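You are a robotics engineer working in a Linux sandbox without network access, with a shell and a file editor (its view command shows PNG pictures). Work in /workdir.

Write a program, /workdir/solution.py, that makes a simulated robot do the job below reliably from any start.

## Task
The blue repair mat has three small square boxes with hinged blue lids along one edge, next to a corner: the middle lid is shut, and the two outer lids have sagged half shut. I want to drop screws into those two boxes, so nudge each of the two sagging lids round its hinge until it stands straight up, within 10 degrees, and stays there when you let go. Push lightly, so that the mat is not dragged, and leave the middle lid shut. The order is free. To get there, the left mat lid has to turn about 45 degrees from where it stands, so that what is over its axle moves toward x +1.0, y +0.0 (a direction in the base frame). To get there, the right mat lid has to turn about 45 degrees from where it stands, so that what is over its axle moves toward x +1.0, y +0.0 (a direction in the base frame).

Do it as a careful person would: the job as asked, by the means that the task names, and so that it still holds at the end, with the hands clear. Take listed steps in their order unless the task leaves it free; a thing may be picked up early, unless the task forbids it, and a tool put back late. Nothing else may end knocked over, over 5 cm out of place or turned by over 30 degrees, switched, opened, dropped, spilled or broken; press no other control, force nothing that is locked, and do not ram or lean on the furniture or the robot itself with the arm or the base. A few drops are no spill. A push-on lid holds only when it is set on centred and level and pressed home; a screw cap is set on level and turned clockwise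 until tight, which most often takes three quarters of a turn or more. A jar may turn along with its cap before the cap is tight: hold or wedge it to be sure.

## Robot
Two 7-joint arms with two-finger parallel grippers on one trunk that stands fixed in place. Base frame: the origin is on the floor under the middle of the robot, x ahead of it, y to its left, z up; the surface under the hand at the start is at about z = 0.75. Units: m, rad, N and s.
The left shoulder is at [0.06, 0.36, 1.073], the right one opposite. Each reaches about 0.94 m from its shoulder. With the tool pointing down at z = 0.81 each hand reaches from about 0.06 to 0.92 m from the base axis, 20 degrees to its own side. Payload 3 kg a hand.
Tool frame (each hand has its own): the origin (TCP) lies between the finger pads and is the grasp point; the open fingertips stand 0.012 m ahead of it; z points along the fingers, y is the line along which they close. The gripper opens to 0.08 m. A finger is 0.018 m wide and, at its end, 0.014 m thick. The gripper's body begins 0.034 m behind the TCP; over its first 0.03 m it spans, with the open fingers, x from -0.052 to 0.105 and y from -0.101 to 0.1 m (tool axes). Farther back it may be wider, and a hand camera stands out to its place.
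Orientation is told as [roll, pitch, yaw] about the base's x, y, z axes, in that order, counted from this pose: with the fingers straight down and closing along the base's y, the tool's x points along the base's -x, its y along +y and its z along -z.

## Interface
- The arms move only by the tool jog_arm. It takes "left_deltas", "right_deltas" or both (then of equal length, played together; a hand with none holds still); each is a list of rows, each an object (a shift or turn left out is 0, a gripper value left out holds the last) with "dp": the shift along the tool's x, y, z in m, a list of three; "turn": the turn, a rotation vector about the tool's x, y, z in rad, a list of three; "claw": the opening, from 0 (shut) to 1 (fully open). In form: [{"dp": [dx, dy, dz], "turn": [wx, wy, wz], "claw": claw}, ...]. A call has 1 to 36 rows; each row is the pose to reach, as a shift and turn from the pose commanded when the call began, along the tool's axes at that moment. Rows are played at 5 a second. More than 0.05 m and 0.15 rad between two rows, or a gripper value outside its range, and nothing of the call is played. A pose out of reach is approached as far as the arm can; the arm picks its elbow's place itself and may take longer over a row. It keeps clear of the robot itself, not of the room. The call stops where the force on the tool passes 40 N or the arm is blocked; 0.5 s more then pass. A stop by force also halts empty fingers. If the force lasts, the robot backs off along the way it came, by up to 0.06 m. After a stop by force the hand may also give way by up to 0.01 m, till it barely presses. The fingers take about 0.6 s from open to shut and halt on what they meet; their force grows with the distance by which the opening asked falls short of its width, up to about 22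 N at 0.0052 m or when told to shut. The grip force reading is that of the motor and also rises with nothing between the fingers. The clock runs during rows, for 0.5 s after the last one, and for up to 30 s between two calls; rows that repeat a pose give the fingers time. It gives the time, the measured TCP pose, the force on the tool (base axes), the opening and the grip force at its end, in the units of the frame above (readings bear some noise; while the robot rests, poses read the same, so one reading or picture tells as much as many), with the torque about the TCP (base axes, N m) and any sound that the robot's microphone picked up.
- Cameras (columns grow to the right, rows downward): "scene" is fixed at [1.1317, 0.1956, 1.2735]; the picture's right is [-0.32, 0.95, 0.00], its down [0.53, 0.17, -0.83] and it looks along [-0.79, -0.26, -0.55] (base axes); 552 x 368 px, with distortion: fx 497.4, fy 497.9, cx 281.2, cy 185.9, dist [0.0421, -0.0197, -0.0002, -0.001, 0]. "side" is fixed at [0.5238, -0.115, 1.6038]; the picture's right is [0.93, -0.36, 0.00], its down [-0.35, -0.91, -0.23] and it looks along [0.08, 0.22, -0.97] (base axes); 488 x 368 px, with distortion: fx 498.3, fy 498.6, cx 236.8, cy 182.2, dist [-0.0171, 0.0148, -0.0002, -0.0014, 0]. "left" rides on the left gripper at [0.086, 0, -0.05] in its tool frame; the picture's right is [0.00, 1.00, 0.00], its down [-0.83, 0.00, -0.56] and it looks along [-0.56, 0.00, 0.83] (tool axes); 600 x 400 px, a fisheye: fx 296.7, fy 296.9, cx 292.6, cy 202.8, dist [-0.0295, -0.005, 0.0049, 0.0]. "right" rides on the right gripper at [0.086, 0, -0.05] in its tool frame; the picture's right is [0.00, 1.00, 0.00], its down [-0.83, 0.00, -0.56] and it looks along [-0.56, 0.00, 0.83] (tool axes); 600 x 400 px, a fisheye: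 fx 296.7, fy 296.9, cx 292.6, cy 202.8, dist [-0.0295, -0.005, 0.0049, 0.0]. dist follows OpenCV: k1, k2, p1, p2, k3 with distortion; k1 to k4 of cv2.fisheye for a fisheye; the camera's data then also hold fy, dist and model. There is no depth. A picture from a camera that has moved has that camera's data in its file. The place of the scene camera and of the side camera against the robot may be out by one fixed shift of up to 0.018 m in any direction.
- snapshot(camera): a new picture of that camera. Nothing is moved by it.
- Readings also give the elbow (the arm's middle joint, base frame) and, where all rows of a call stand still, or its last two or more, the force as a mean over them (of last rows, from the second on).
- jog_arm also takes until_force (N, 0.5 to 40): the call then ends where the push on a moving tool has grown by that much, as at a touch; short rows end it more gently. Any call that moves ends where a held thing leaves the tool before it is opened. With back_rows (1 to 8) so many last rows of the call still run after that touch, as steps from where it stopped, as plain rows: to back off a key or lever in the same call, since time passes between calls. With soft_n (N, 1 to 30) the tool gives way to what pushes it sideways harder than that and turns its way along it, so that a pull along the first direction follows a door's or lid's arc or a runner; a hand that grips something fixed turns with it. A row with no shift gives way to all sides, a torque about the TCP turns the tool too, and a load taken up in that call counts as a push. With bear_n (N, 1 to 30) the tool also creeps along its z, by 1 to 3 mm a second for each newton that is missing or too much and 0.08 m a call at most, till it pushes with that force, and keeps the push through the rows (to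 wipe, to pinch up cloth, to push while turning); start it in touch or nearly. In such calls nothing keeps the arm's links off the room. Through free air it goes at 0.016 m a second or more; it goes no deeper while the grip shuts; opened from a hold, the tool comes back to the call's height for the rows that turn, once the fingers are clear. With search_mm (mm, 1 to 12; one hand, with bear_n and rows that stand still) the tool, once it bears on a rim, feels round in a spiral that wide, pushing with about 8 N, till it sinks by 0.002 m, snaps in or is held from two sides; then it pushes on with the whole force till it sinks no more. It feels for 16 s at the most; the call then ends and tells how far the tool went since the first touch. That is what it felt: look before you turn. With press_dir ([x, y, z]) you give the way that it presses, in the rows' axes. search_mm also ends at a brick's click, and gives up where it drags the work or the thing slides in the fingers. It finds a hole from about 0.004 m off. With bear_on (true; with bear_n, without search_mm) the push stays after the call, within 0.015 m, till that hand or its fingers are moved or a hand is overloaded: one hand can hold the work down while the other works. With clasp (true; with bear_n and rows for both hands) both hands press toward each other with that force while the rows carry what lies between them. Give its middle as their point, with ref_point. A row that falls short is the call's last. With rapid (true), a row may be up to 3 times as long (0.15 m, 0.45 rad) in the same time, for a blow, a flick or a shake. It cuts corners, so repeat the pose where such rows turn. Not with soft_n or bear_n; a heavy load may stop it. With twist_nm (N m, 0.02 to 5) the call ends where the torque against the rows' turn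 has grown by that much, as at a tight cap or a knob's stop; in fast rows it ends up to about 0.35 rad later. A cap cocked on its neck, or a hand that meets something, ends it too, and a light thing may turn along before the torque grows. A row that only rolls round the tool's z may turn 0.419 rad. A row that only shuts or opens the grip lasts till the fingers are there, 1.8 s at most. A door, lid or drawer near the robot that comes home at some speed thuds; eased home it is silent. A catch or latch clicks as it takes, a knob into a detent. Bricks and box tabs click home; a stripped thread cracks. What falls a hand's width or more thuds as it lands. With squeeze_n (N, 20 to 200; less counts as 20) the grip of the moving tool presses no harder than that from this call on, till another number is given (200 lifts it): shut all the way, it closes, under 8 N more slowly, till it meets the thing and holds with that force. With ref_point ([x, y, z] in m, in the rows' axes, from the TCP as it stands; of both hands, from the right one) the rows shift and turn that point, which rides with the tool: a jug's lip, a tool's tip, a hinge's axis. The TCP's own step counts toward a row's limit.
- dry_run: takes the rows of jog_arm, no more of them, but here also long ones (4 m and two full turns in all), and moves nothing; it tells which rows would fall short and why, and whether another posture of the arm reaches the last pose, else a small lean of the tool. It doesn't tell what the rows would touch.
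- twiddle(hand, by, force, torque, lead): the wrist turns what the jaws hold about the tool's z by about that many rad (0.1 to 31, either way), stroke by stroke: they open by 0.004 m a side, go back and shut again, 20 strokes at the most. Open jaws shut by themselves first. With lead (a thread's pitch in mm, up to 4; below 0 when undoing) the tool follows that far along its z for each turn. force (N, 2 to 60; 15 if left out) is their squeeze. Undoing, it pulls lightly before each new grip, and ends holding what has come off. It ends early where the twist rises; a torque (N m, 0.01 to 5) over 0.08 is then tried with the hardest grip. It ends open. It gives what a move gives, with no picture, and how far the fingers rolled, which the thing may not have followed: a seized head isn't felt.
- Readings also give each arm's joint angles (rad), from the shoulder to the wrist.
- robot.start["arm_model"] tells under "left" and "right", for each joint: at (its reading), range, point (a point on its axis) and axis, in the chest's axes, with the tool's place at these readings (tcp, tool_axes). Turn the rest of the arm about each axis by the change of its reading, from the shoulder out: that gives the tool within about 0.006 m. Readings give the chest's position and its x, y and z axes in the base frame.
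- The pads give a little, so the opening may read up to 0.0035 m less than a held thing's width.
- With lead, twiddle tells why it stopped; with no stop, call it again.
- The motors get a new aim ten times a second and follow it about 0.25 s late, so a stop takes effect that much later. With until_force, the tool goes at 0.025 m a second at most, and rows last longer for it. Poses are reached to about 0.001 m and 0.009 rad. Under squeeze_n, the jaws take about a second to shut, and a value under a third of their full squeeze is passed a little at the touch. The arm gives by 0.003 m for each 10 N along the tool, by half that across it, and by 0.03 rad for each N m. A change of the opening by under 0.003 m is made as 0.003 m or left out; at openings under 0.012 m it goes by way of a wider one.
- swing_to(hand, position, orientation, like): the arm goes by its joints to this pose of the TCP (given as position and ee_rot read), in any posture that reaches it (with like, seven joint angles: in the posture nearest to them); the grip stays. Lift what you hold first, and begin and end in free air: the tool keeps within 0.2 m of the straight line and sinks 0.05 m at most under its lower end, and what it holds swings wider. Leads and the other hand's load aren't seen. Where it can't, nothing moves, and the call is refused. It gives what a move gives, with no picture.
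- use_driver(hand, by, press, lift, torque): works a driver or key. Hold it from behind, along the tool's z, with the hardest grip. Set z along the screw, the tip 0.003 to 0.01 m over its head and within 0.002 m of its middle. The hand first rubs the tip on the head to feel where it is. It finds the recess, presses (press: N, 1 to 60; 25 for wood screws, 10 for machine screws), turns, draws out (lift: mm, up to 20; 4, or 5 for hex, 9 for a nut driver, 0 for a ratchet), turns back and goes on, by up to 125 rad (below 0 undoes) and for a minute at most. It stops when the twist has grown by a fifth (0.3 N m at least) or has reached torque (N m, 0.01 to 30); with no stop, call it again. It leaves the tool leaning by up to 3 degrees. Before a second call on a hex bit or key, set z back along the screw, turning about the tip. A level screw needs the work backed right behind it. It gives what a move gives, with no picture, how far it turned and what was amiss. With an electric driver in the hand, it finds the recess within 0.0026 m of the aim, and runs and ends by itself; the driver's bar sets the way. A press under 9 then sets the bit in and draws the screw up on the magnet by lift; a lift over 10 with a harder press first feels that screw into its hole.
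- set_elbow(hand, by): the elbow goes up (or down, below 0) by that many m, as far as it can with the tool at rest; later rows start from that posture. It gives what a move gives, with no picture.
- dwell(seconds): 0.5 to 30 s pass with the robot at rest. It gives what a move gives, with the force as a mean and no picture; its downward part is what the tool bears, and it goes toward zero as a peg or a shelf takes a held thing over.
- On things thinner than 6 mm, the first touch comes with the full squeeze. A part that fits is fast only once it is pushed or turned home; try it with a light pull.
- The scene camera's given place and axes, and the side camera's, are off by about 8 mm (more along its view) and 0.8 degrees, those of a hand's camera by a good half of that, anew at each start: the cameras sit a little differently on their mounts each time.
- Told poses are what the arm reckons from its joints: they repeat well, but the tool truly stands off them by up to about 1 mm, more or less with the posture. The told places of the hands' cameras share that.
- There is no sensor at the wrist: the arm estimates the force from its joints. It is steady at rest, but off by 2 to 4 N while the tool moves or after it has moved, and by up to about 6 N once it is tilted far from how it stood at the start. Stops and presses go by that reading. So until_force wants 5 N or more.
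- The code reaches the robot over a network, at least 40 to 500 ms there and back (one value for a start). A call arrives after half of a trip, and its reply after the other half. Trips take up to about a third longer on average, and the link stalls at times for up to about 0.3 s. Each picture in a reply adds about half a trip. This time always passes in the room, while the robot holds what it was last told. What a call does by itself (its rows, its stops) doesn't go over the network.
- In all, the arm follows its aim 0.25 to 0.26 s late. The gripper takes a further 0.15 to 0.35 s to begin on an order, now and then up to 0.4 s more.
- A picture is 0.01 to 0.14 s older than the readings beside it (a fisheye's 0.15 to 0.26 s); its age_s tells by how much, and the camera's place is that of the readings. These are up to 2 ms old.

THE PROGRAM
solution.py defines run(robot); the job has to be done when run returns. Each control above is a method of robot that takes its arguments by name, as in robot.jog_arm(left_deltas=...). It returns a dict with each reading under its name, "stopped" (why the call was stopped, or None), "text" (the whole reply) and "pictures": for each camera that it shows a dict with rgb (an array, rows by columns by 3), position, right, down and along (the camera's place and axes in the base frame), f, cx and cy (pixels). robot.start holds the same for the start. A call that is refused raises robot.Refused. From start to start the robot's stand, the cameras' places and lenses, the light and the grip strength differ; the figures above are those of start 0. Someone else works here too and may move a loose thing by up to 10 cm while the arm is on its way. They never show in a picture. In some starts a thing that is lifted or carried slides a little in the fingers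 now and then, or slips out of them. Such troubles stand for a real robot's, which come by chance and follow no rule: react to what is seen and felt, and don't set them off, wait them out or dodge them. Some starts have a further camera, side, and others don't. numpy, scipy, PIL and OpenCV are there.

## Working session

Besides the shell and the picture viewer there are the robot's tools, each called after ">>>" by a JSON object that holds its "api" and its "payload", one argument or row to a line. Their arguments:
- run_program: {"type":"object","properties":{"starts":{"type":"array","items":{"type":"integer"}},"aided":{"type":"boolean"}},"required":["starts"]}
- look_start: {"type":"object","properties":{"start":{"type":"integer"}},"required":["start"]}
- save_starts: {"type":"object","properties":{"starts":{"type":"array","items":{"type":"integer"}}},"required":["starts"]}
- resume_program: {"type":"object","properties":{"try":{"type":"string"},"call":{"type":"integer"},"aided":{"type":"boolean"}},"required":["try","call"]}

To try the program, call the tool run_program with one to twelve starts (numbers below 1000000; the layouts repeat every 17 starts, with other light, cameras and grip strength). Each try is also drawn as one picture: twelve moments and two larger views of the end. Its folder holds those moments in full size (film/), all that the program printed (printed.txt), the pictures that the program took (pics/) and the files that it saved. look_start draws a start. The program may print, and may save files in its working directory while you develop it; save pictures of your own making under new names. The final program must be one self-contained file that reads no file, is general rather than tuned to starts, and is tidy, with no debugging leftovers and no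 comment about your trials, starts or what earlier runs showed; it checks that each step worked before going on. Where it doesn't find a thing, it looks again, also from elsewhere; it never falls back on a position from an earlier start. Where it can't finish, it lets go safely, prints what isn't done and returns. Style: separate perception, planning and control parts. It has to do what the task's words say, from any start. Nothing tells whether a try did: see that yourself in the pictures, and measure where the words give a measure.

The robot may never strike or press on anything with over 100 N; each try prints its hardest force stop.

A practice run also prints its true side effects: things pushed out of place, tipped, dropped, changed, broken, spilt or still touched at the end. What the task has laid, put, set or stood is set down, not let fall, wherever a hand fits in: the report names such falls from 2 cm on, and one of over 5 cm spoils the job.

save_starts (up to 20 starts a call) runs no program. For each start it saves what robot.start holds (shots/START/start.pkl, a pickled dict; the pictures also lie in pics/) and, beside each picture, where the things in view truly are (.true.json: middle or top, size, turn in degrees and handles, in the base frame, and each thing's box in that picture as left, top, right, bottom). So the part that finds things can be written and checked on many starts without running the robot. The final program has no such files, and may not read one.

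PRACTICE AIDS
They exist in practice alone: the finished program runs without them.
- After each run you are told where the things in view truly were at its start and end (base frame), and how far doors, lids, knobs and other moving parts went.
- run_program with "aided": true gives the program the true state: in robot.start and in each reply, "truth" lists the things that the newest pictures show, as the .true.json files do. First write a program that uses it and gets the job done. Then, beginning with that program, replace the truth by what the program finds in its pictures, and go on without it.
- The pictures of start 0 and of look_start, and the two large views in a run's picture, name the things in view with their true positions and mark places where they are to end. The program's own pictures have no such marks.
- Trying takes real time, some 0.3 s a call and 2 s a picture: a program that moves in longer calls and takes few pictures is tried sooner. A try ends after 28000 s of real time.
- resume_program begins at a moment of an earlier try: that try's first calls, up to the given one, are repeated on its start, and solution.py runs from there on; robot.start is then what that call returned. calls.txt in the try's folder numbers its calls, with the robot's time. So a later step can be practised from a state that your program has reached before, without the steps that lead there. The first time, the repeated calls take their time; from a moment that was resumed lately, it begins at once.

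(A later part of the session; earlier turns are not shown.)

View /tmp/m.png

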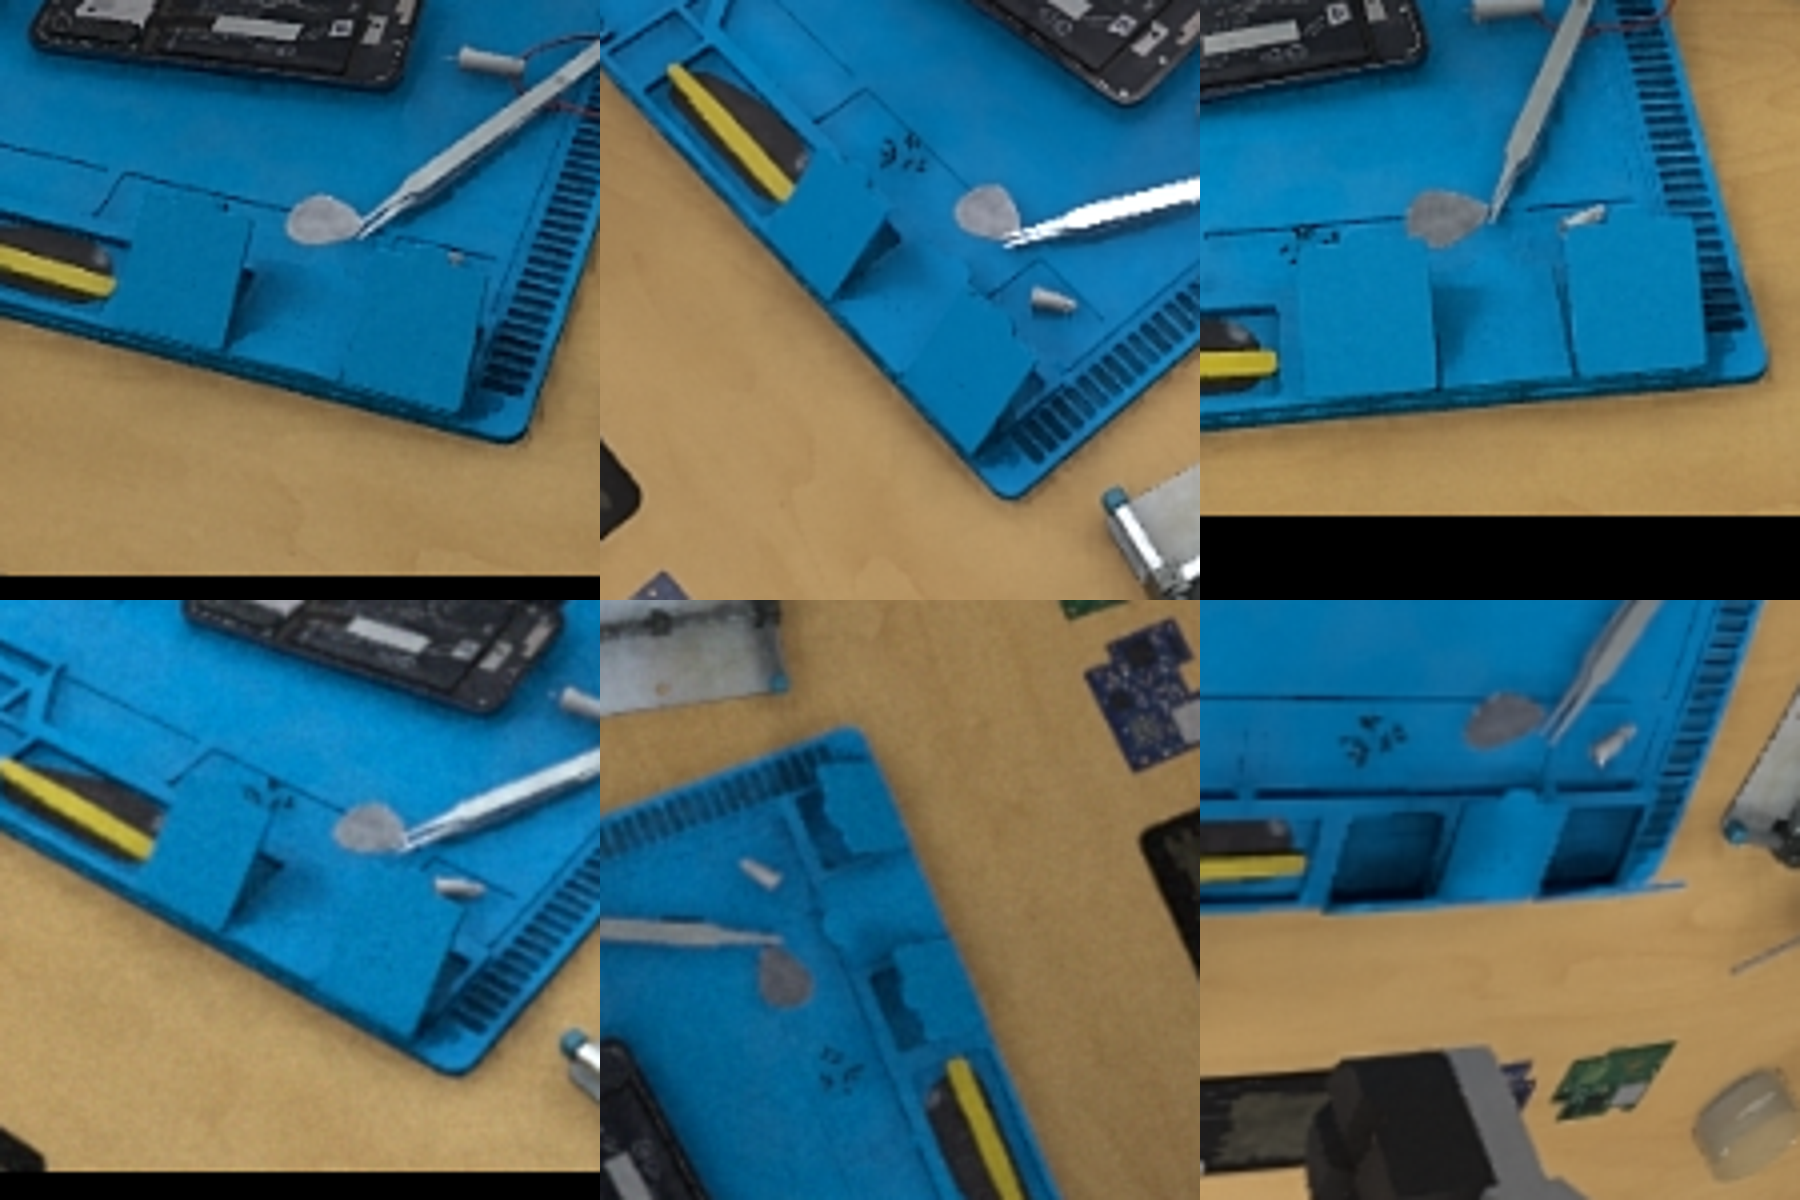

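```bash
cd /workdir; mkdir -p dev; cat > dev/common.py <<'E'
import numpy as np, pickle
from scipy.spatial.transform import Rotation as Rot
R0=np.diag([-1.,1,-1])
def rmat(rpy): return Rot.from_euler('xyz',rpy).as_matrix()@R0
class Arm:
    def __init__(s,robot,hand,st):
        s.r=robot;s.h=hand;s.st=st
    def pose(s):
        d=s.st['last'];return np.array(d[s.h+'_position']),rmat(d[s.h+'_ee_rot'])
    def go(s,p,rpy=(0,0,0),claw=None,step=0.04,hold=1,**kw):
        p0,Ra=s.pose();R1=rmat(rpy)
        dp=Ra.T@(np.array(p)-p0);w=Rot.from_matrix(Ra.T@R1).as_rotvec()
        n=int(max(1,np.ceil(np.linalg.norm(dp)/step),np.ceil(np.linalg.norm(w)/0.13)))
        rows=[]
        for k in list(range(1,n+1))+[n]*hold:
            r={'dp':(dp*k/n).tolist(),'turn':(w*k/n).tolist()}
            if claw is not None:r['claw']=claw
            rows.append(r)
        d=s.r.jog_arm(**{s.h+'_deltas':rows},**kw);s.st['last']=d
        print(s.h,'->',np.round(p,4),'got',d[s.h+'_position'],d[s.h+'_ee_rot'],'F',d[s.h+'_ft_force'],d['stopped'],list(d.get('pictures',{})),'t',d['time_s'])
        return d
def lids(d): return {t['name']:t for t in d.get('truth',[]) if 'mat' in t['name']} if isinstance(d.get('truth'),list) else {t['name']:t for t in d['truth']['things'] if 'mat' in t['name']}
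E
cat dev/common.py > solution.py; cat >> solution.py <<'E'
def run(robot):
    st={'last':robot.start}
    print(type(robot.start['truth']), str(robot.start['truth'])[:300])
    L=Arm(robot,'left',st);R=Arm(robot,'right',st)
    T=lids(robot.start)
    pl=np.array(T['left mat lid']['pivot']);pr=np.array(T['right mat lid']['pivot']);m=(pl+pr)/2
    log=[]
    def snap(tag,cam='right'):
        d=robot.snapshot(camera=cam)
        log.append((tag,d,st['last']))
        print(tag,{k:(v.get('now'),v['centre']) for k,v in lids(d).items()},list(d))
    p,_=L.pose()
    d=L.go([p[0],p[1],1.15]);print(d['text']);L.go([0.55,0.40,1.15])
    p,_=R.pose()
    R.go([p[0],p[1],1.0])
    R.go(m+[-0.05,0,0.2]);snap('high')
    R.go(m+[0.04,0,0.09]);snap('top')
    R.go(m+[-0.08,0,0.06]);snap('low')
    R.go(m+[-0.08,0,0.06],claw=0,hold=4);snap('lowshut')
    R.go(pr+[-0.065,0,0.06]);R.go(pr+[-0.065,0,0.036]);snap('pre');snap('pre','scene')
    for x in [-0.045,-0.035,-0.025,-0.018,-0.014,-0.010]:
        R.go(pr+[x,0,0.036],step=0.004);snap('push%g'%x)
    snap('push','scene')
    R.go(pr+[-0.05,0,0.036],step=0.01);snap('back')
    R.go(m+[-0.05,0,0.08],claw=1,hold=3);snap('after')
    robot.dwell(seconds=10);snap('after10')
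    pickle.dump(log,open('log.pkl','wb'))
E
```

```text
(no output)
```

>>> {"api": "run_program", "payload": {
  "starts": [0],
  "aided": true
}}

```text
start 0: the program ran to its end; ended at 40 s after 34 calls; force stops 0; side effects: none; picture: runs/002_start0/film.png
truly, at the start (base frame, m): left mat lid middle [0.692, 0.058, 0.776], turned to 45.0 degrees (shut 0.0, open 150.0); right mat lid middle [0.692, -0.026, 0.776], turned to 45.0 degrees (shut 0.0, open 150.0); spray button middle [0.462, 0.3, 0.992], slid to -0.0 (shut 0.0, open 0.003); spout cap middle [0.548, 0.314, 0.875], turned -90.0 degrees; contact cleaner can middle [0.462, 0.3, 0.865], turned -90.0 degrees; alcohol bottle middle [0.548, 0.314, 0.806], turned -90.0 degrees; blunt opening shim middle [0.663, -0.22, 0.754], turned -90.0 degrees; glue tube middle [0.551, -0.212, 0.766], turned 171.0 degrees; holder thumb screw middle [0.596, 0.182, 0.772], turned to 0.0 degrees (shut 0.0, open 360.0); paste jar lid middle [0.473, 0.2, 0.769], turned -90.0 degrees; stripper switch middle [0.688, 0.299, 0.801], slid to 0.0 (shut 0.0, open 0.008); holder backstop middle [0.596, 0.182, 0.76], slid to 0.0 (shut 0.0, open 0.02); solder paste jar middle [0.473, 0.2, 0.76], turned -90.0 degrees; stained wipe middle [0.508, 0.171, 0.754], its own corners [[0.513, 0.139, 0.75], [0.507, 0.132, 0.751], [0.5, 0.139, 0.752], [0.5, 0.148, 0.753]], 31% lying open; sprung holder jaw middle [0.642, 0.172, 0.762], slid to -0.0 (shut 0.0, open 0.024); precision screwdriver middle [0.57, -0.397, 0.757], turned 81.0 degrees
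truly, at the end (base frame, m): left mat lid middle [0.692, 0.058, 0.776], turned to 44.9 degrees (shut 0.0, open 150.0); right mat lid middle [0.709, -0.026, 0.783], turned to 89.9 degrees (shut 0.0, open 150.0); middle mat lid middle [0.685, 0.016, 0.759], turned to -0.0 degrees (shut 0.0, open 150.0); metal opening pick middle [0.635, 0.005, 0.755], turned -90.0 degrees; dispensing tip middle [0.643, 0.051, 0.756], turned -144.0 degrees; tweezers arm middle [0.577, 0.048, 0.759], turned to -0.0 degrees (shut 0.0, open 3.0); yellow spudger middle [0.69, -0.097, 0.757], turned -90.0 degrees; steel tweezers middle [0.569, 0.051, 0.756], turned -25.0 degrees; plastic pry card middle [0.684, -0.097, 0.753], turned -90.0 degrees; glue cap middle [0.533, 0.039, 0.757], turned -175.0 degrees; rubber band middle [0.526, 0.076, 0.755]; sprung holder jaw middle [0.642, 0.172, 0.762], slid to -0.0 (shut 0.0, open 0.024); opened phone middle [0.534, -0.075, 0.757], turned -83.0 degrees; circuit board holder middle [0.639, 0.175, 0.76], turned -102.0 degrees; holder side jaw middle [0.693, 0.175, 0.762], slid to 0.0 (shut 0.0, open 0.016); silicone repair mat middle [0.56, -0.131, 0.754], turned -90.0 degrees
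truly, parts that move: left mat lid turns from 0 (shut) to 150 (open) degrees: 45 at the start, 44.9 to 45 on the way, 44.9 at the end; right mat lid turns from 0 (shut) to 150 (open) degrees: 45 at the start, 45 to 89.9 on the way, 89.9 at the end; spray button slides from 0 (shut) to 3 (open) mm: -0 at the start, -0 to -0 on the way, -0 at the end; holder thumb screw turns from 0 (shut) to 360 (open) degrees: 0 at the start, 0 to 0 on the way, 0 at the end; stripper switch slides from 0 (shut) to 8 (open) mm: 0 at the start, 0 to 0 on the way, 0 at the end; holder backstop slides from 0 (shut) to 20 (open) mm: 0 at the start, 0 to 0 on the way, 0 at the end; sprung holder jaw slides from 0 (shut) to 24 (open) mm: -0 at the start, -0 to -0 on the way, -0 at the end; screwdriver swivel cap turns from 0 (shut) to 360 (open) degrees: 0 at the start, 0 to 0 on the way, 0 at the end
n', 'truth', 'pictures']
right -> [ 0.684 -0.026  0.795] got [0.6841, -0.0264, 0.7953] [0.0, 0.0, 0.0] F [-0.2, -1.5, -2.1] None [] t 20.9
push-0.025 {'left mat lid': (44.9, [0.692, 0.058, 0.776]), 'right mat lid': (71.6, [0.701, -0.026, 0.782]), 'middle mat lid': (-0.0, [0.685, 0.016, 0.759])} ['stopped', 'text', 'taken', 'truth', 'pictures']
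right -> [ 0.691 -0.026  0.795] got [0.691, -0.0254, 0.795] [0.0, 0.0, 0.0] F [-0.3, -1.4, -2.8] None [] t 22.4
push-0.018 {'left mat lid': (44.9, [0.692, 0.058, 0.776]), 'right mat lid': (80.4, [0.705, -0.026, 0.783]), 'middle mat lid': (-0.0, [0.685, 0.016, 0.759])} ['stopped', 'text', 'taken', 'truth', 'pictures']
right -> [ 0.695 -0.026  0.795] got [0.6952, -0.0262, 0.795] [0.0, 0.0, 0.0] F [-0.6, -2.5, -3.1] None [] t 23.8
push-0.014 {'left mat lid': (44.9, [0.692, 0.058, 0.776]), 'right mat lid': (86.1, [0.707, -0.026, 0.783]), 'middle mat lid': (-0.0, [0.685, 0.016, 0.759])} ['stopped', 'text', 'taken', 'truth', 'pictures']
right -> [ 0.699 -0.026  0.795] got [0.6982, -0.0264, 0.795] [0.0, 0.0, 0.0] F [-1.1, -1.5, -3.2] None [] t 25.1
push-0.01 {'left mat lid': (44.9, [0.692, 0.058, 0.776]), 'right mat lid': (89.9, [0.709, -0.026, 0.783]), 'middle mat lid': (-0.0, [0.685, 0.016, 0.759])} ['stopped', 'text', 'taken', 'truth', 'pictures']
push {'left mat lid': (44.9, [0.692, 0.058, 0.776]), 'right mat lid': (89.9, [0.709, -0.026, 0.783]), 'middle mat lid': (-0.0, [0.685, 0.016, 0.759])} ['stopped', 'text', 'taken', 'truth', 'pictures']
right -> [ 0.659 -0.026  0.795] got [0.6595, -0.0254, 0.7953] [0.0, 0.0, 0.0] F [1.4, -1.5, -3.4] None [] t 27.2
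back {'left mat lid': (44.9, [0.692, 0.058, 0.776]), 'right mat lid': (89.9, [0.709, -0.026, 0.783]), 'middle mat lid': (-0.0, [0.685, 0.016, 0.759]), 'silicone repair mat': (None, [0.56, -0.131, 0.754])} ['stopped', 'text', 'taken', 'truth', 'pictures']
right -> [0.659 0.016 0.839] got [0.6586, 0.0153, 0.8389] [0.002, 0.0, -0.003] F [0.8, 0.1, -3.6] None [] t 29.1
after {'left mat lid': (44.9, [0.692, 0.058, 0.776]), 'right mat lid': (89.9, [0.709, -0.026, 0.783]), 'middle mat lid': (-0.0, [0.685, 0.016, 0.759]), 'silicone repair mat': (None, [0.56, -0.131, 0.754])} ['stopped', 'text', 'taken', 'truth', 'pictures']
after10 {'left mat lid': (44.9, [0.692, 0.058, 0.776]), 'right mat lid': (89.9, [0.709, -0.026, 0.783]), 'middle mat lid': (-0.0, [0.685, 0.016, 0.759]), 'silicone repair mat': (None, [0.56, -0.131, 0.754])} ['stopped', 'text', 'taken', 'truth', 'pictures']
```

```bash
cd /workdir; ls runs/002_start0 runs/002_start0/pics; cut -c1-260 runs/002_start0/printed.txt | head -70; cat runs/002_start0/calls.txt | cut -c1-150 | head -10
```

```text
runs/002_start0:
calls.txt
film
film.png
log.pkl
pics
printed.txt
solution.py

runs/002_start0/pics:
000_left.json
000_left.png
000_right.json
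000_right.png
000_scene.json
000_scene.png
000_side.json
000_side.png
006_right.json
006_right.png
008_right.json
008_right.png
010_right.json
010_right.png
013_right.json
013_right.png
016_right.json
016_right.png
017_scene.json
017_scene.png
019_right.json
019_right.png
021_right.json
021_right.png
024_right.json
024_right.png
026_right.json
026_right.png
028_right.json
028_right.png
030_right.json
030_right.png
031_scene.json
031_scene.png
033_right.json
033_right.png
035_right.json
035_right.png
038_right.json
038_right.png
<class 'list'> [{'name': 'left mat lid', 'centre': [0.692, 0.058, 0.776], 'handles': [[0.674, 0.058, 0.794]], 'moves': 'turns', 'axis': [0.0, 1.0, 0.0], 'pivot': [0.709, 0.058, 0.759], 'now': 45.0, 'shut_open': [0.0, 150.0]}, {'name': 'right mat lid', 'centre'
left -> [0.5469 0.2558 1.15  ] got [0.5457, 0.2563, 1.1502] [-0.002, -0.002, 0.002] F [-2.1, -0.7, 1.7] None [] t 1.6
time_s: 1.6
left_position: [0.5457, 0.2563, 1.1502]
left_ee_rot: [-0.002, -0.002, 0.002]
left_ft_force: [-2.1, -0.7, 1.7]
left_torque: [-0.15, -0.42, -0.08]
left_width: 0.0801
left_grasp_force: 0.1
left_joint angles: [0.093, -0.202, 0.11, 2.091, 0.024, 1.25, 0.194]
left_elbow: [0.076, 0.3489, 1.3991]
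right_position: [0.6248, -0.2618, 0.9914]
right_ee_rot: [0.0, 0.0, 0.0]
right_ft_force: [-0.5, 0.0, -0.4]
right_torque: [-0.03, -0.12, 0.08]
right_width: 0.0801
right_grasp_force: 0.0
right_joint angles: [0.087, 0.164, 0.087, 2.075, -0.017, 0.904, 0.185]
right_elbow: [0.191, -0.3409, 1.371]
left joints allow a turn about the tool's z of: [3.84, -1.92]
chest position: [0.0, -0.0001, 1.0731]
chest axes: [[1.0, 0.0, 0.0], [0.0, 1.0, 0.0], [0.0, 0.0, 1.0]]
left -> [0.55 0.4  1.15] got [0.5507, 0.4002, 1.1499] [0.0, 0.0, 0.0] F [-1.0, 1.6, 3.0] None [] t 3.4
right -> [ 0.625  -0.2614  1.    ] got [0.625, -0.2617, 1.0006] [0.0, 0.0, 0.0] F [1.4, -0.3, -0.8] None [] t 4.5
right -> [0.659 0.016 0.959] got [0.6583, 0.0159, 0.9588] [0.0, 0.0, 0.0] F [-0.1, 0.8, -2.6] None [] t 7.1
high {'left mat lid': (45.0, [0.692, 0.058, 0.776]), 'right mat lid': (45.0, [0.692, -0.026, 0.776]), 'middle mat lid': (-0.0, [0.685, 0.016, 0.759])} ['stopped', 'text', 'taken', 'truth', 'pictures']
right -> [0.749 0.016 0.849] got [0.7499, 0.016, 0.8479] [0.0, 0.002, 0.0] F [-0.1, -1.4, -1.5] None [] t 8.9
top {'left mat lid': (45.0, [0.692, 0.058, 0.776]), 'right mat lid': (45.0, [0.692, -0.026, 0.776]), 'middle mat lid': (-0.0, [0.685, 0.016, 0.759])} ['stopped', 'text', 'taken', 'truth', 'pictures']
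right -> [0.629 0.016 0.819] got [0.629, 0.0162, 0.8193] [0.0, -0.002, 0.0] F [-0.5, 0.8, -2.3] None [] t 10.8
low {'left mat lid': (45.0, [0.692, 0.058, 0.776]), 'right mat lid': (45.0, [0.692, -0.026, 0.776]), 'middle mat lid': (-0.0, [0.685, 0.016, 0.759]), 'silicone repair mat': (None, [0.56, -0.131, 0.754])} ['stopped', 'text', 'taken', 'truth', 'pictures']
right -> [0.629 0.016 0.819] got [0.629, 0.0161, 0.8197] [0.0, 0.0, 0.0] F [-0.6, 0.7, -2.2] None [] t 12.7
lowshut {'left mat lid': (45.0, [0.692, 0.058, 0.776]), 'right mat lid': (45.0, [0.692, -0.026, 0.776]), 'middle mat lid': (-0.0, [0.685, 0.016, 0.759]), 'silicone repair mat': (None, [0.56, -0.131, 0.754])} ['stopped', 'text', 'taken', 'truth', 'pictures']
right -> [ 0.644 -0.026  0.819] got [0.6439, -0.0264, 0.8188] [0.0, 0.0, -0.002] F [-0.1, -1.1, -0.6] None [] t 14.2
right -> [ 0.644 -0.026  0.795] got [0.6441, -0.0262, 0.7949] [0.0, 0.0, 0.0] F [-1.5, -0.7, -0.8] None [] t 15.2
pre {'left mat lid': (45.0, [0.692, 0.058, 0.776]), 'right mat lid': (45.0, [0.692, -0.026, 0.776]), 'middle mat lid': (-0.0, [0.685, 0.016, 0.759]), 'silicone repair mat': (None, [0.56, -0.131, 0.754])} ['stopped', 'text', 'taken', 'truth', 'pictures']
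pre {'left mat lid': (45.0, [0.692, 0.058, 0.776]), 'right mat lid': (45.0, [0.692, -0.026, 0.776]), 'middle mat lid': (-0.0, [0.685, 0.016, 0.759]), 'silicone repair mat': (None, [0.56, -0.131, 0.754])} ['stopped', 'text', 'taken', 'truth', 'pictures']
right -> [ 0.664 -0.026  0.795] got [0.6639, -0.0259, 0.7946] [0.0, 0.0, 0.0] F [-1.7, -0.7, -2.5] None [] t 17.5
push-0.045 {'left mat lid': (45.0, [0.692, 0.058, 0.776]), 'right mat lid': (45.3, [0.692, -0.026, 0.776]), 'middle mat lid': (-0.0, [0.685, 0.016, 0.759]), 'silicone repair mat': (None, [0.56, -0.131, 0.754])} ['stopped', 'text', 'taken', 'truth', 'pictures']
right -> [ 0.674 -0.026  0.795] got [0.674, -0.0257, 0.7952] [0.0, 0.0, 0.0] F [0.0, 0.5, -1.0] None [] t 19.2
push-0.035 {'left mat lid': (45.0, [0.692, 0.058, 0.776]), 'right mat lid': (59.9, [0.697, -0.026, 0.78]), 'middle mat lid': (-0.0, [0.685, 0.016, 0.759]), 'silicone repair mat': (None, [0.56, -0.131, 0.754])} ['stopped', 'text', 'taken', 'truth', 'pictures']
right -> [ 0.684 -0.026  0.795] got [0.6841, -0.0264, 0.7953] [0.0, 0.0, 0.0] F [-0.2, -1.5, -2.1] None [] t 20.9
push-0.025 {'left mat lid': (44.9, [0.692, 0.058, 0.776]), 'right mat lid': (71.6, [0.701, -0.026, 0.782]), 'middle mat lid': (-0.0, [0.685, 0.016, 0.759])} ['stopped', 'text', 'taken', 'truth', 'pictures']
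right -> [ 0.691 -0.026  0.795] got [0.691, -0.0254, 0.795] [0.0, 0.0, 0.0] F [-0.3, -1.4, -2.8] None [] t 22.4
push-0.018 {'left mat lid': (44.9, [0.692, 0.058, 0.776]), 'right mat lid': (80.4, [0.705, -0.026, 0.783]), 'middle mat lid': (-0.0, [0.685, 0.016, 0.759])} ['stopped', 'text', 'taken', 'truth', 'pictures']
right -> [ 0.695 -0.026  0.795] got [0.6952, -0.0262, 0.795] [0.0, 0.0, 0.0] F [-0.6, -2.5, -3.1] None [] t 23.8
push-0.014 {'left mat lid': (44.9, [0.692, 0.058, 0.776]), 'right mat lid': (86.1, [0.707, -0.026, 0.783]), 'middle mat lid': (-0.0, [0.685, 0.016, 0.759])} ['stopped', 'text', 'taken', 'truth', 'pictures']
right -> [ 0.699 -0.026  0.795] got [0.6982, -0.0264, 0.795] [0.0, 0.0, 0.0] F [-1.1, -1.5, -3.2] None [] t 25.1
push-0.01 {'left mat lid': (44.9, [0.692, 0.058, 0.776]), 'right mat lid': (89.9, [0.709, -0.026, 0.783]), 'middle mat lid': (-0.0, [0.685, 0.016, 0.759])} ['stopped', 'text', 'taken', 'truth', 'pictures']
push {'left mat lid': (44.9, [0.692, 0.058, 0.776]), 'right mat lid': (89.9, [0.709, -0.026, 0.783]), 'middle mat lid': (-0.0, [0.685, 0.016, 0.759])} ['stopped', 'text', 'taken', 'truth', 'pictures']
right -> [ 0.659 -0.026  0.795] got [0.6595, -0.0254, 0.7953] [0.0, 0.0, 0.0] F [1.4, -1.5, -3.4] None [] t 27.2
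back {'left mat lid': (44.9, [0.692, 0.058, 0.776]), 'right mat lid': (89.9, [0.709, -0.026, 0.783]), 'middle mat lid': (-0.0, [0.685, 0.016, 0.759]), 'silicone repair mat': (None, [0.56, -0.131, 0.754])} ['stopped', 'text', 'taken', 'truth', 'pictures']
right -> [0.659 0.016 0.839] got [0.6586, 0.0153, 0.8389] [0.002, 0.0, -0.003] F [0.8, 0.1, -3.6] None [] t 29.1
after {'left mat lid': (44.9, [0.692, 0.058, 0.776]), 'right mat lid': (89.9, [0.709, -0.026, 0.783]), 'middle mat lid': (-0.0, [0.685, 0.016, 0.759]), 'silicone repair mat': (None, [0.56, -0.131, 0.754])} ['stopped', 'text', 'taken', 'truth', 'pictures']
after10 {'left mat lid': (44.9, [0.692, 0.058, 0.776]), 'right mat lid': (89.9, [0.709, -0.026, 0.783]), 'middle mat lid': (-0.0, [0.685, 0.016, 0.759]), 'silicone repair mat': (None, [0.56, -0.131, 0.754])} ['stopped', 'text', 'taken', 'truth', 'pictures']
1 1.6 s jog_arm
2 3.4 s jog_arm
3 4.5 s jog_arm
4 7.1 s jog_arm
5 7.2 s snapshot
6 8.9 s jog_arm
7 9.1 s snapshot
8 10.8 s jog_arm
9 11.0 s snapshot
10 12.7 s jog_arm
```

View /workdir/runs/002_start0/film.png

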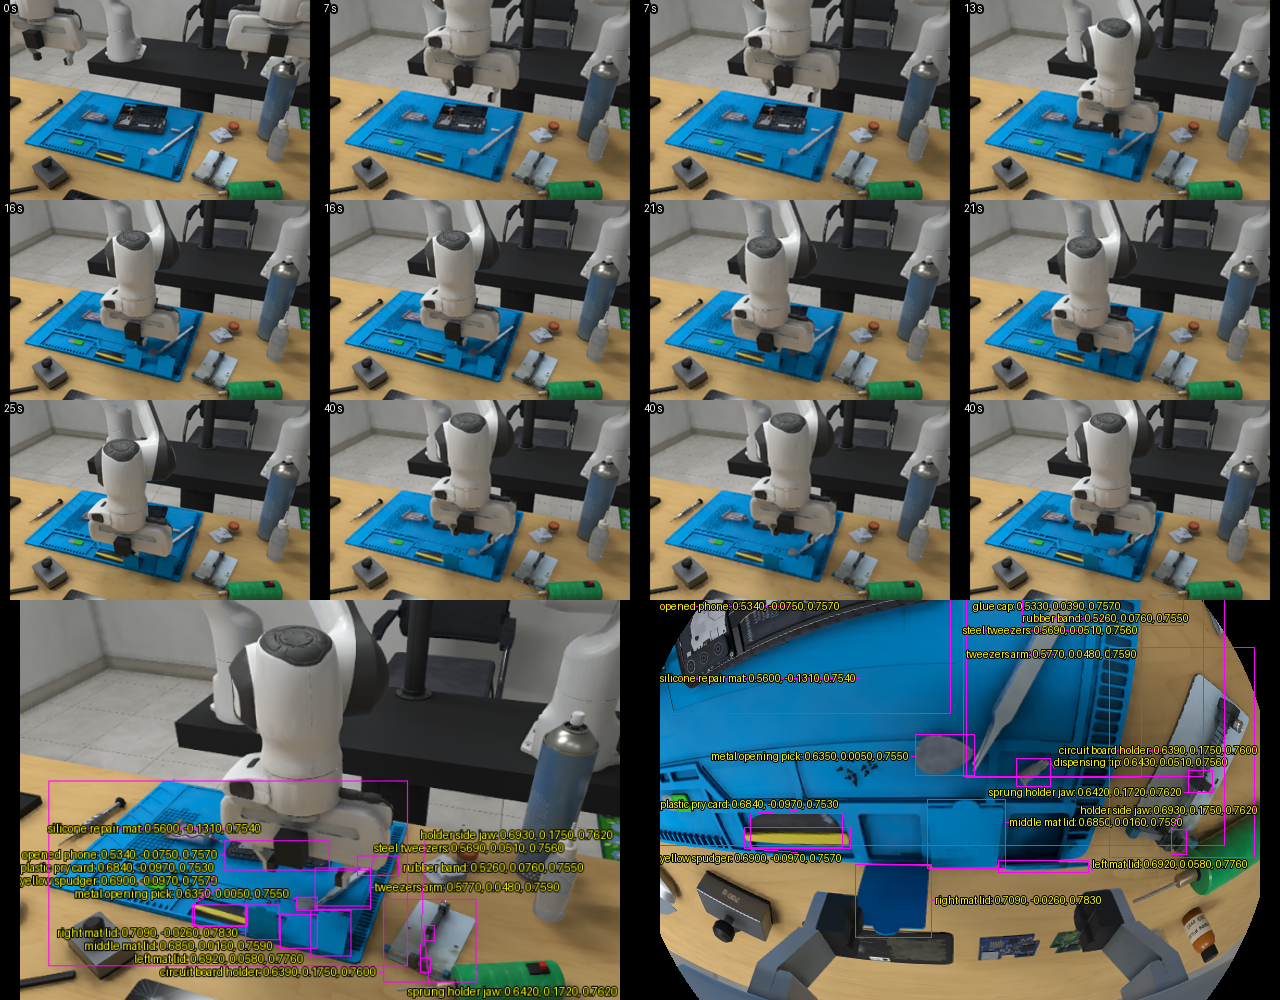

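```bash
cd /workdir; cat > dev/mont.py <<'E'
import sys
from PIL import Image, ImageDraw
fs=sys.argv[2:]
n=3 if len(fs)>4 else 2
M=Image.new('RGB',(600*n,400*((len(fs)+n-1)//n)))
for i,f in enumerate(fs):
    im=Image.open(f).convert('RGB');ImageDraw.Draw(im).text((5,5),f[-32:],fill='yellow');M.paste(im,(i%n*600,i//n*400))
M.save(sys.argv[1])
E
cd runs/002_start0/pics; python3 ../../../dev/mont.py /tmp/m.png 006_right.png 008_right.png 010_right.png 013_right.png 016_right.png 021_right.png 030_right.png 033_right.png 035_right.png
```

```text
(no output)
```

View /tmp/m.png

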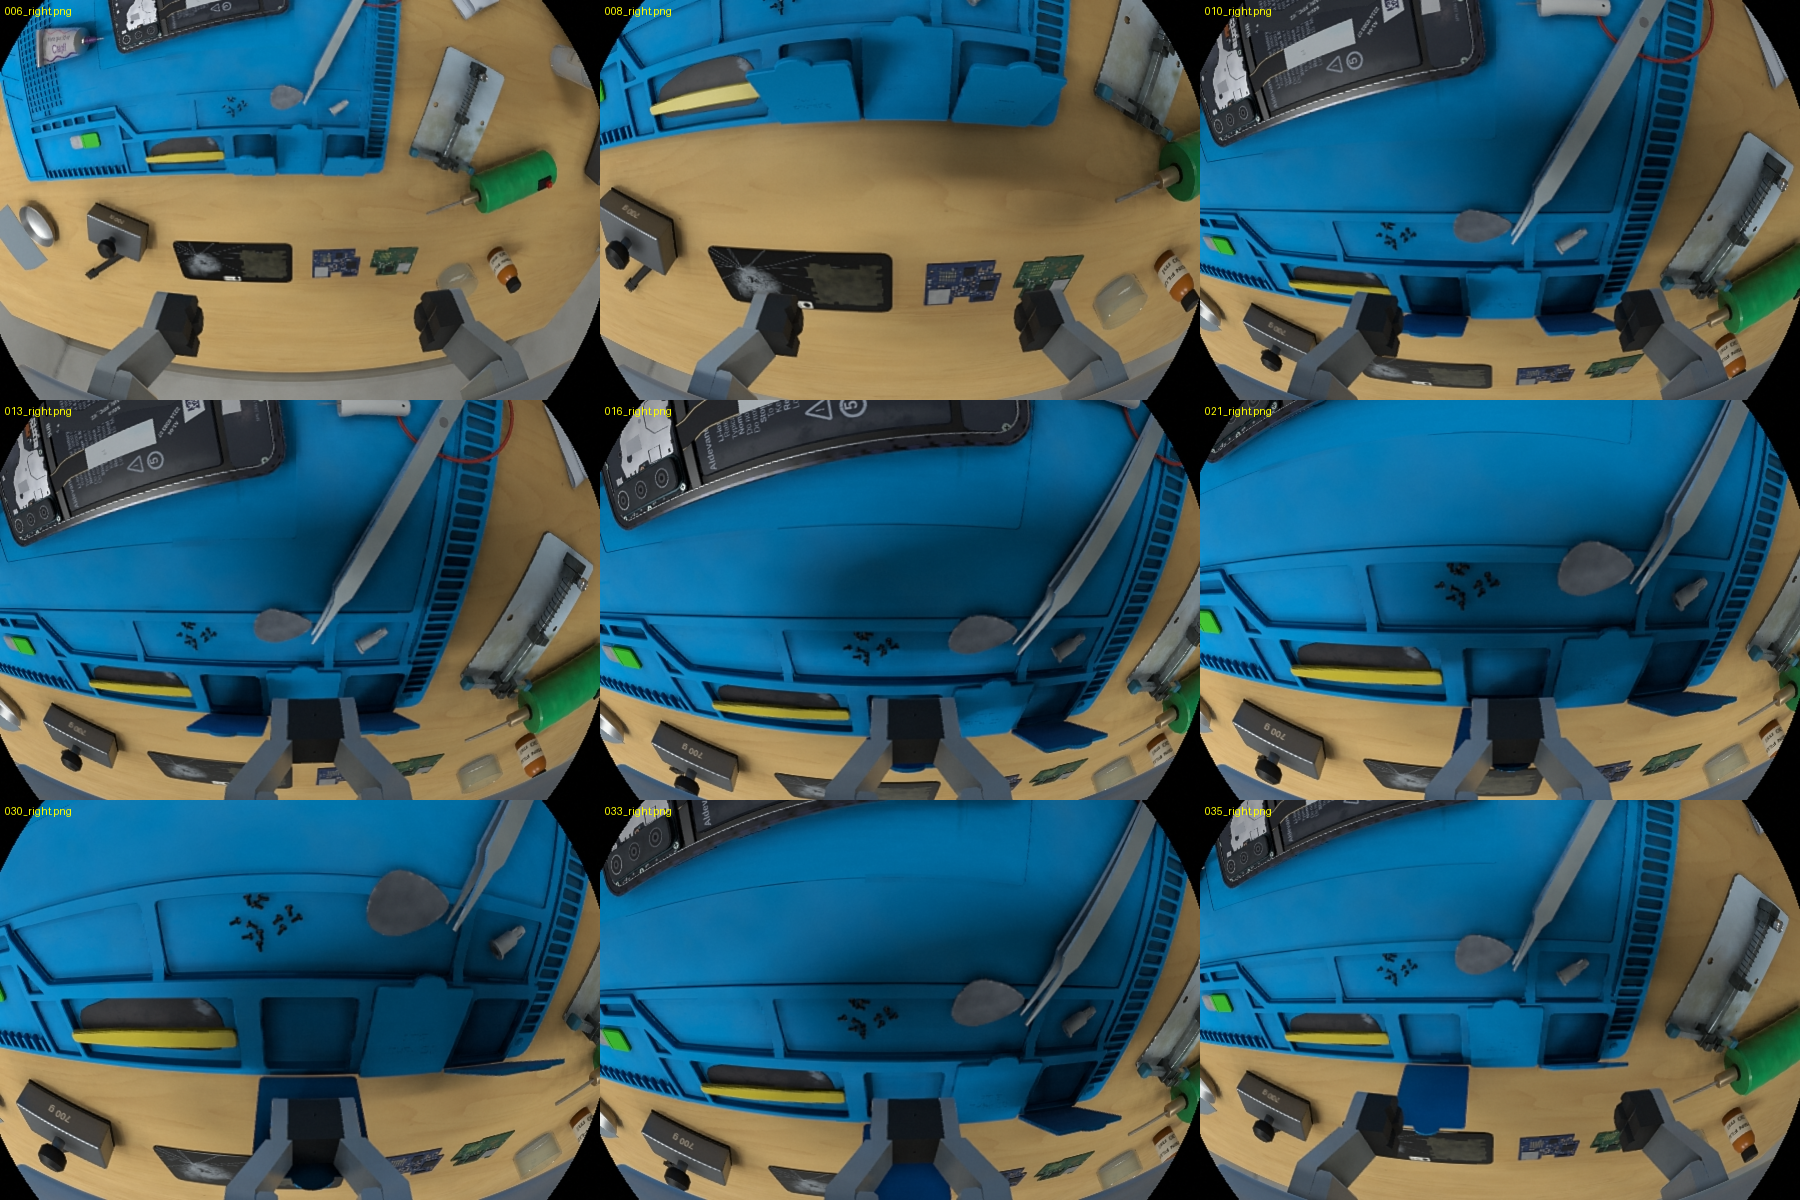

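```bash
cd /workdir; cat dev/common.py > solution.py; cat >> solution.py <<'E'
def run(robot):
    st={'last':robot.start}
    L=Arm(robot,'left',st);R=Arm(robot,'right',st)
    T=lids(robot.start)
    pl=np.array(T['left mat lid']['pivot']);pr=np.array(T['right mat lid']['pivot']);m=(pl+pr)/2
    log=[]
    def snap(tag,cam='right'):
        d=robot.snapshot(camera=cam)
        log.append((tag,d,st['last']))
        print(tag,{k:(v.get('now')) for k,v in lids(d).items()})
    def view(tag,c,pitch=0,yaw=0):
        rpy=(0,np.radians(pitch),np.radians(yaw))
        R.go(m+c-rmat(rpy)@[0.086,0,-0.05],rpy,claw=1,hold=2);snap(tag)
    p,_=L.pose()
    L.go([p[0],p[1],1.15]);L.go([0.55,0.42,1.15])
    p,_=R.pose()
    R.go([p[0],p[1],1.0])
    view('high',[-0.13,0,0.25])
    view('steep',[-0.08,0,0.14])
    view('low',[-0.17,0,0.09],-25)
    view('lowR',[-0.14,-0.08,0.09],-25,30)
    view('steep',[-0.08,0,0.14])
    for piv,x in ((pr,-0.022),(pl,-0.003)):
        R.go(piv+[-0.065,0,0.08],claw=0,hold=3);R.go(piv+[-0.065,0,0.032],until_force=8)
        R.go(piv+[x,0,0.032],step=0.004,until_force=8);snap('push')
        R.go(piv+[x-0.025,0,0.032],step=0.01);R.go(piv+[x-0.025,0,0.08])
    view('steep',[-0.08,0,0.14])
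    view('steep2',[-0.03,0,0.14],15)
    view('steepR',[-0.07,-0.06,0.14],0,40)
    view('steepL',[-0.07,0.06,0.14],0,-40)
    view('low',[-0.17,0,0.09],-25)
    view('mid',[-0.12,0,0.12],-15)
    view('side',[0.0,-0.16,0.10],-20,90)
    R.go(m+[-0.1,-0.1,0.2])
    pickle.dump(log,open('log.pkl','wb'))
E
```

```text
(no output)
```

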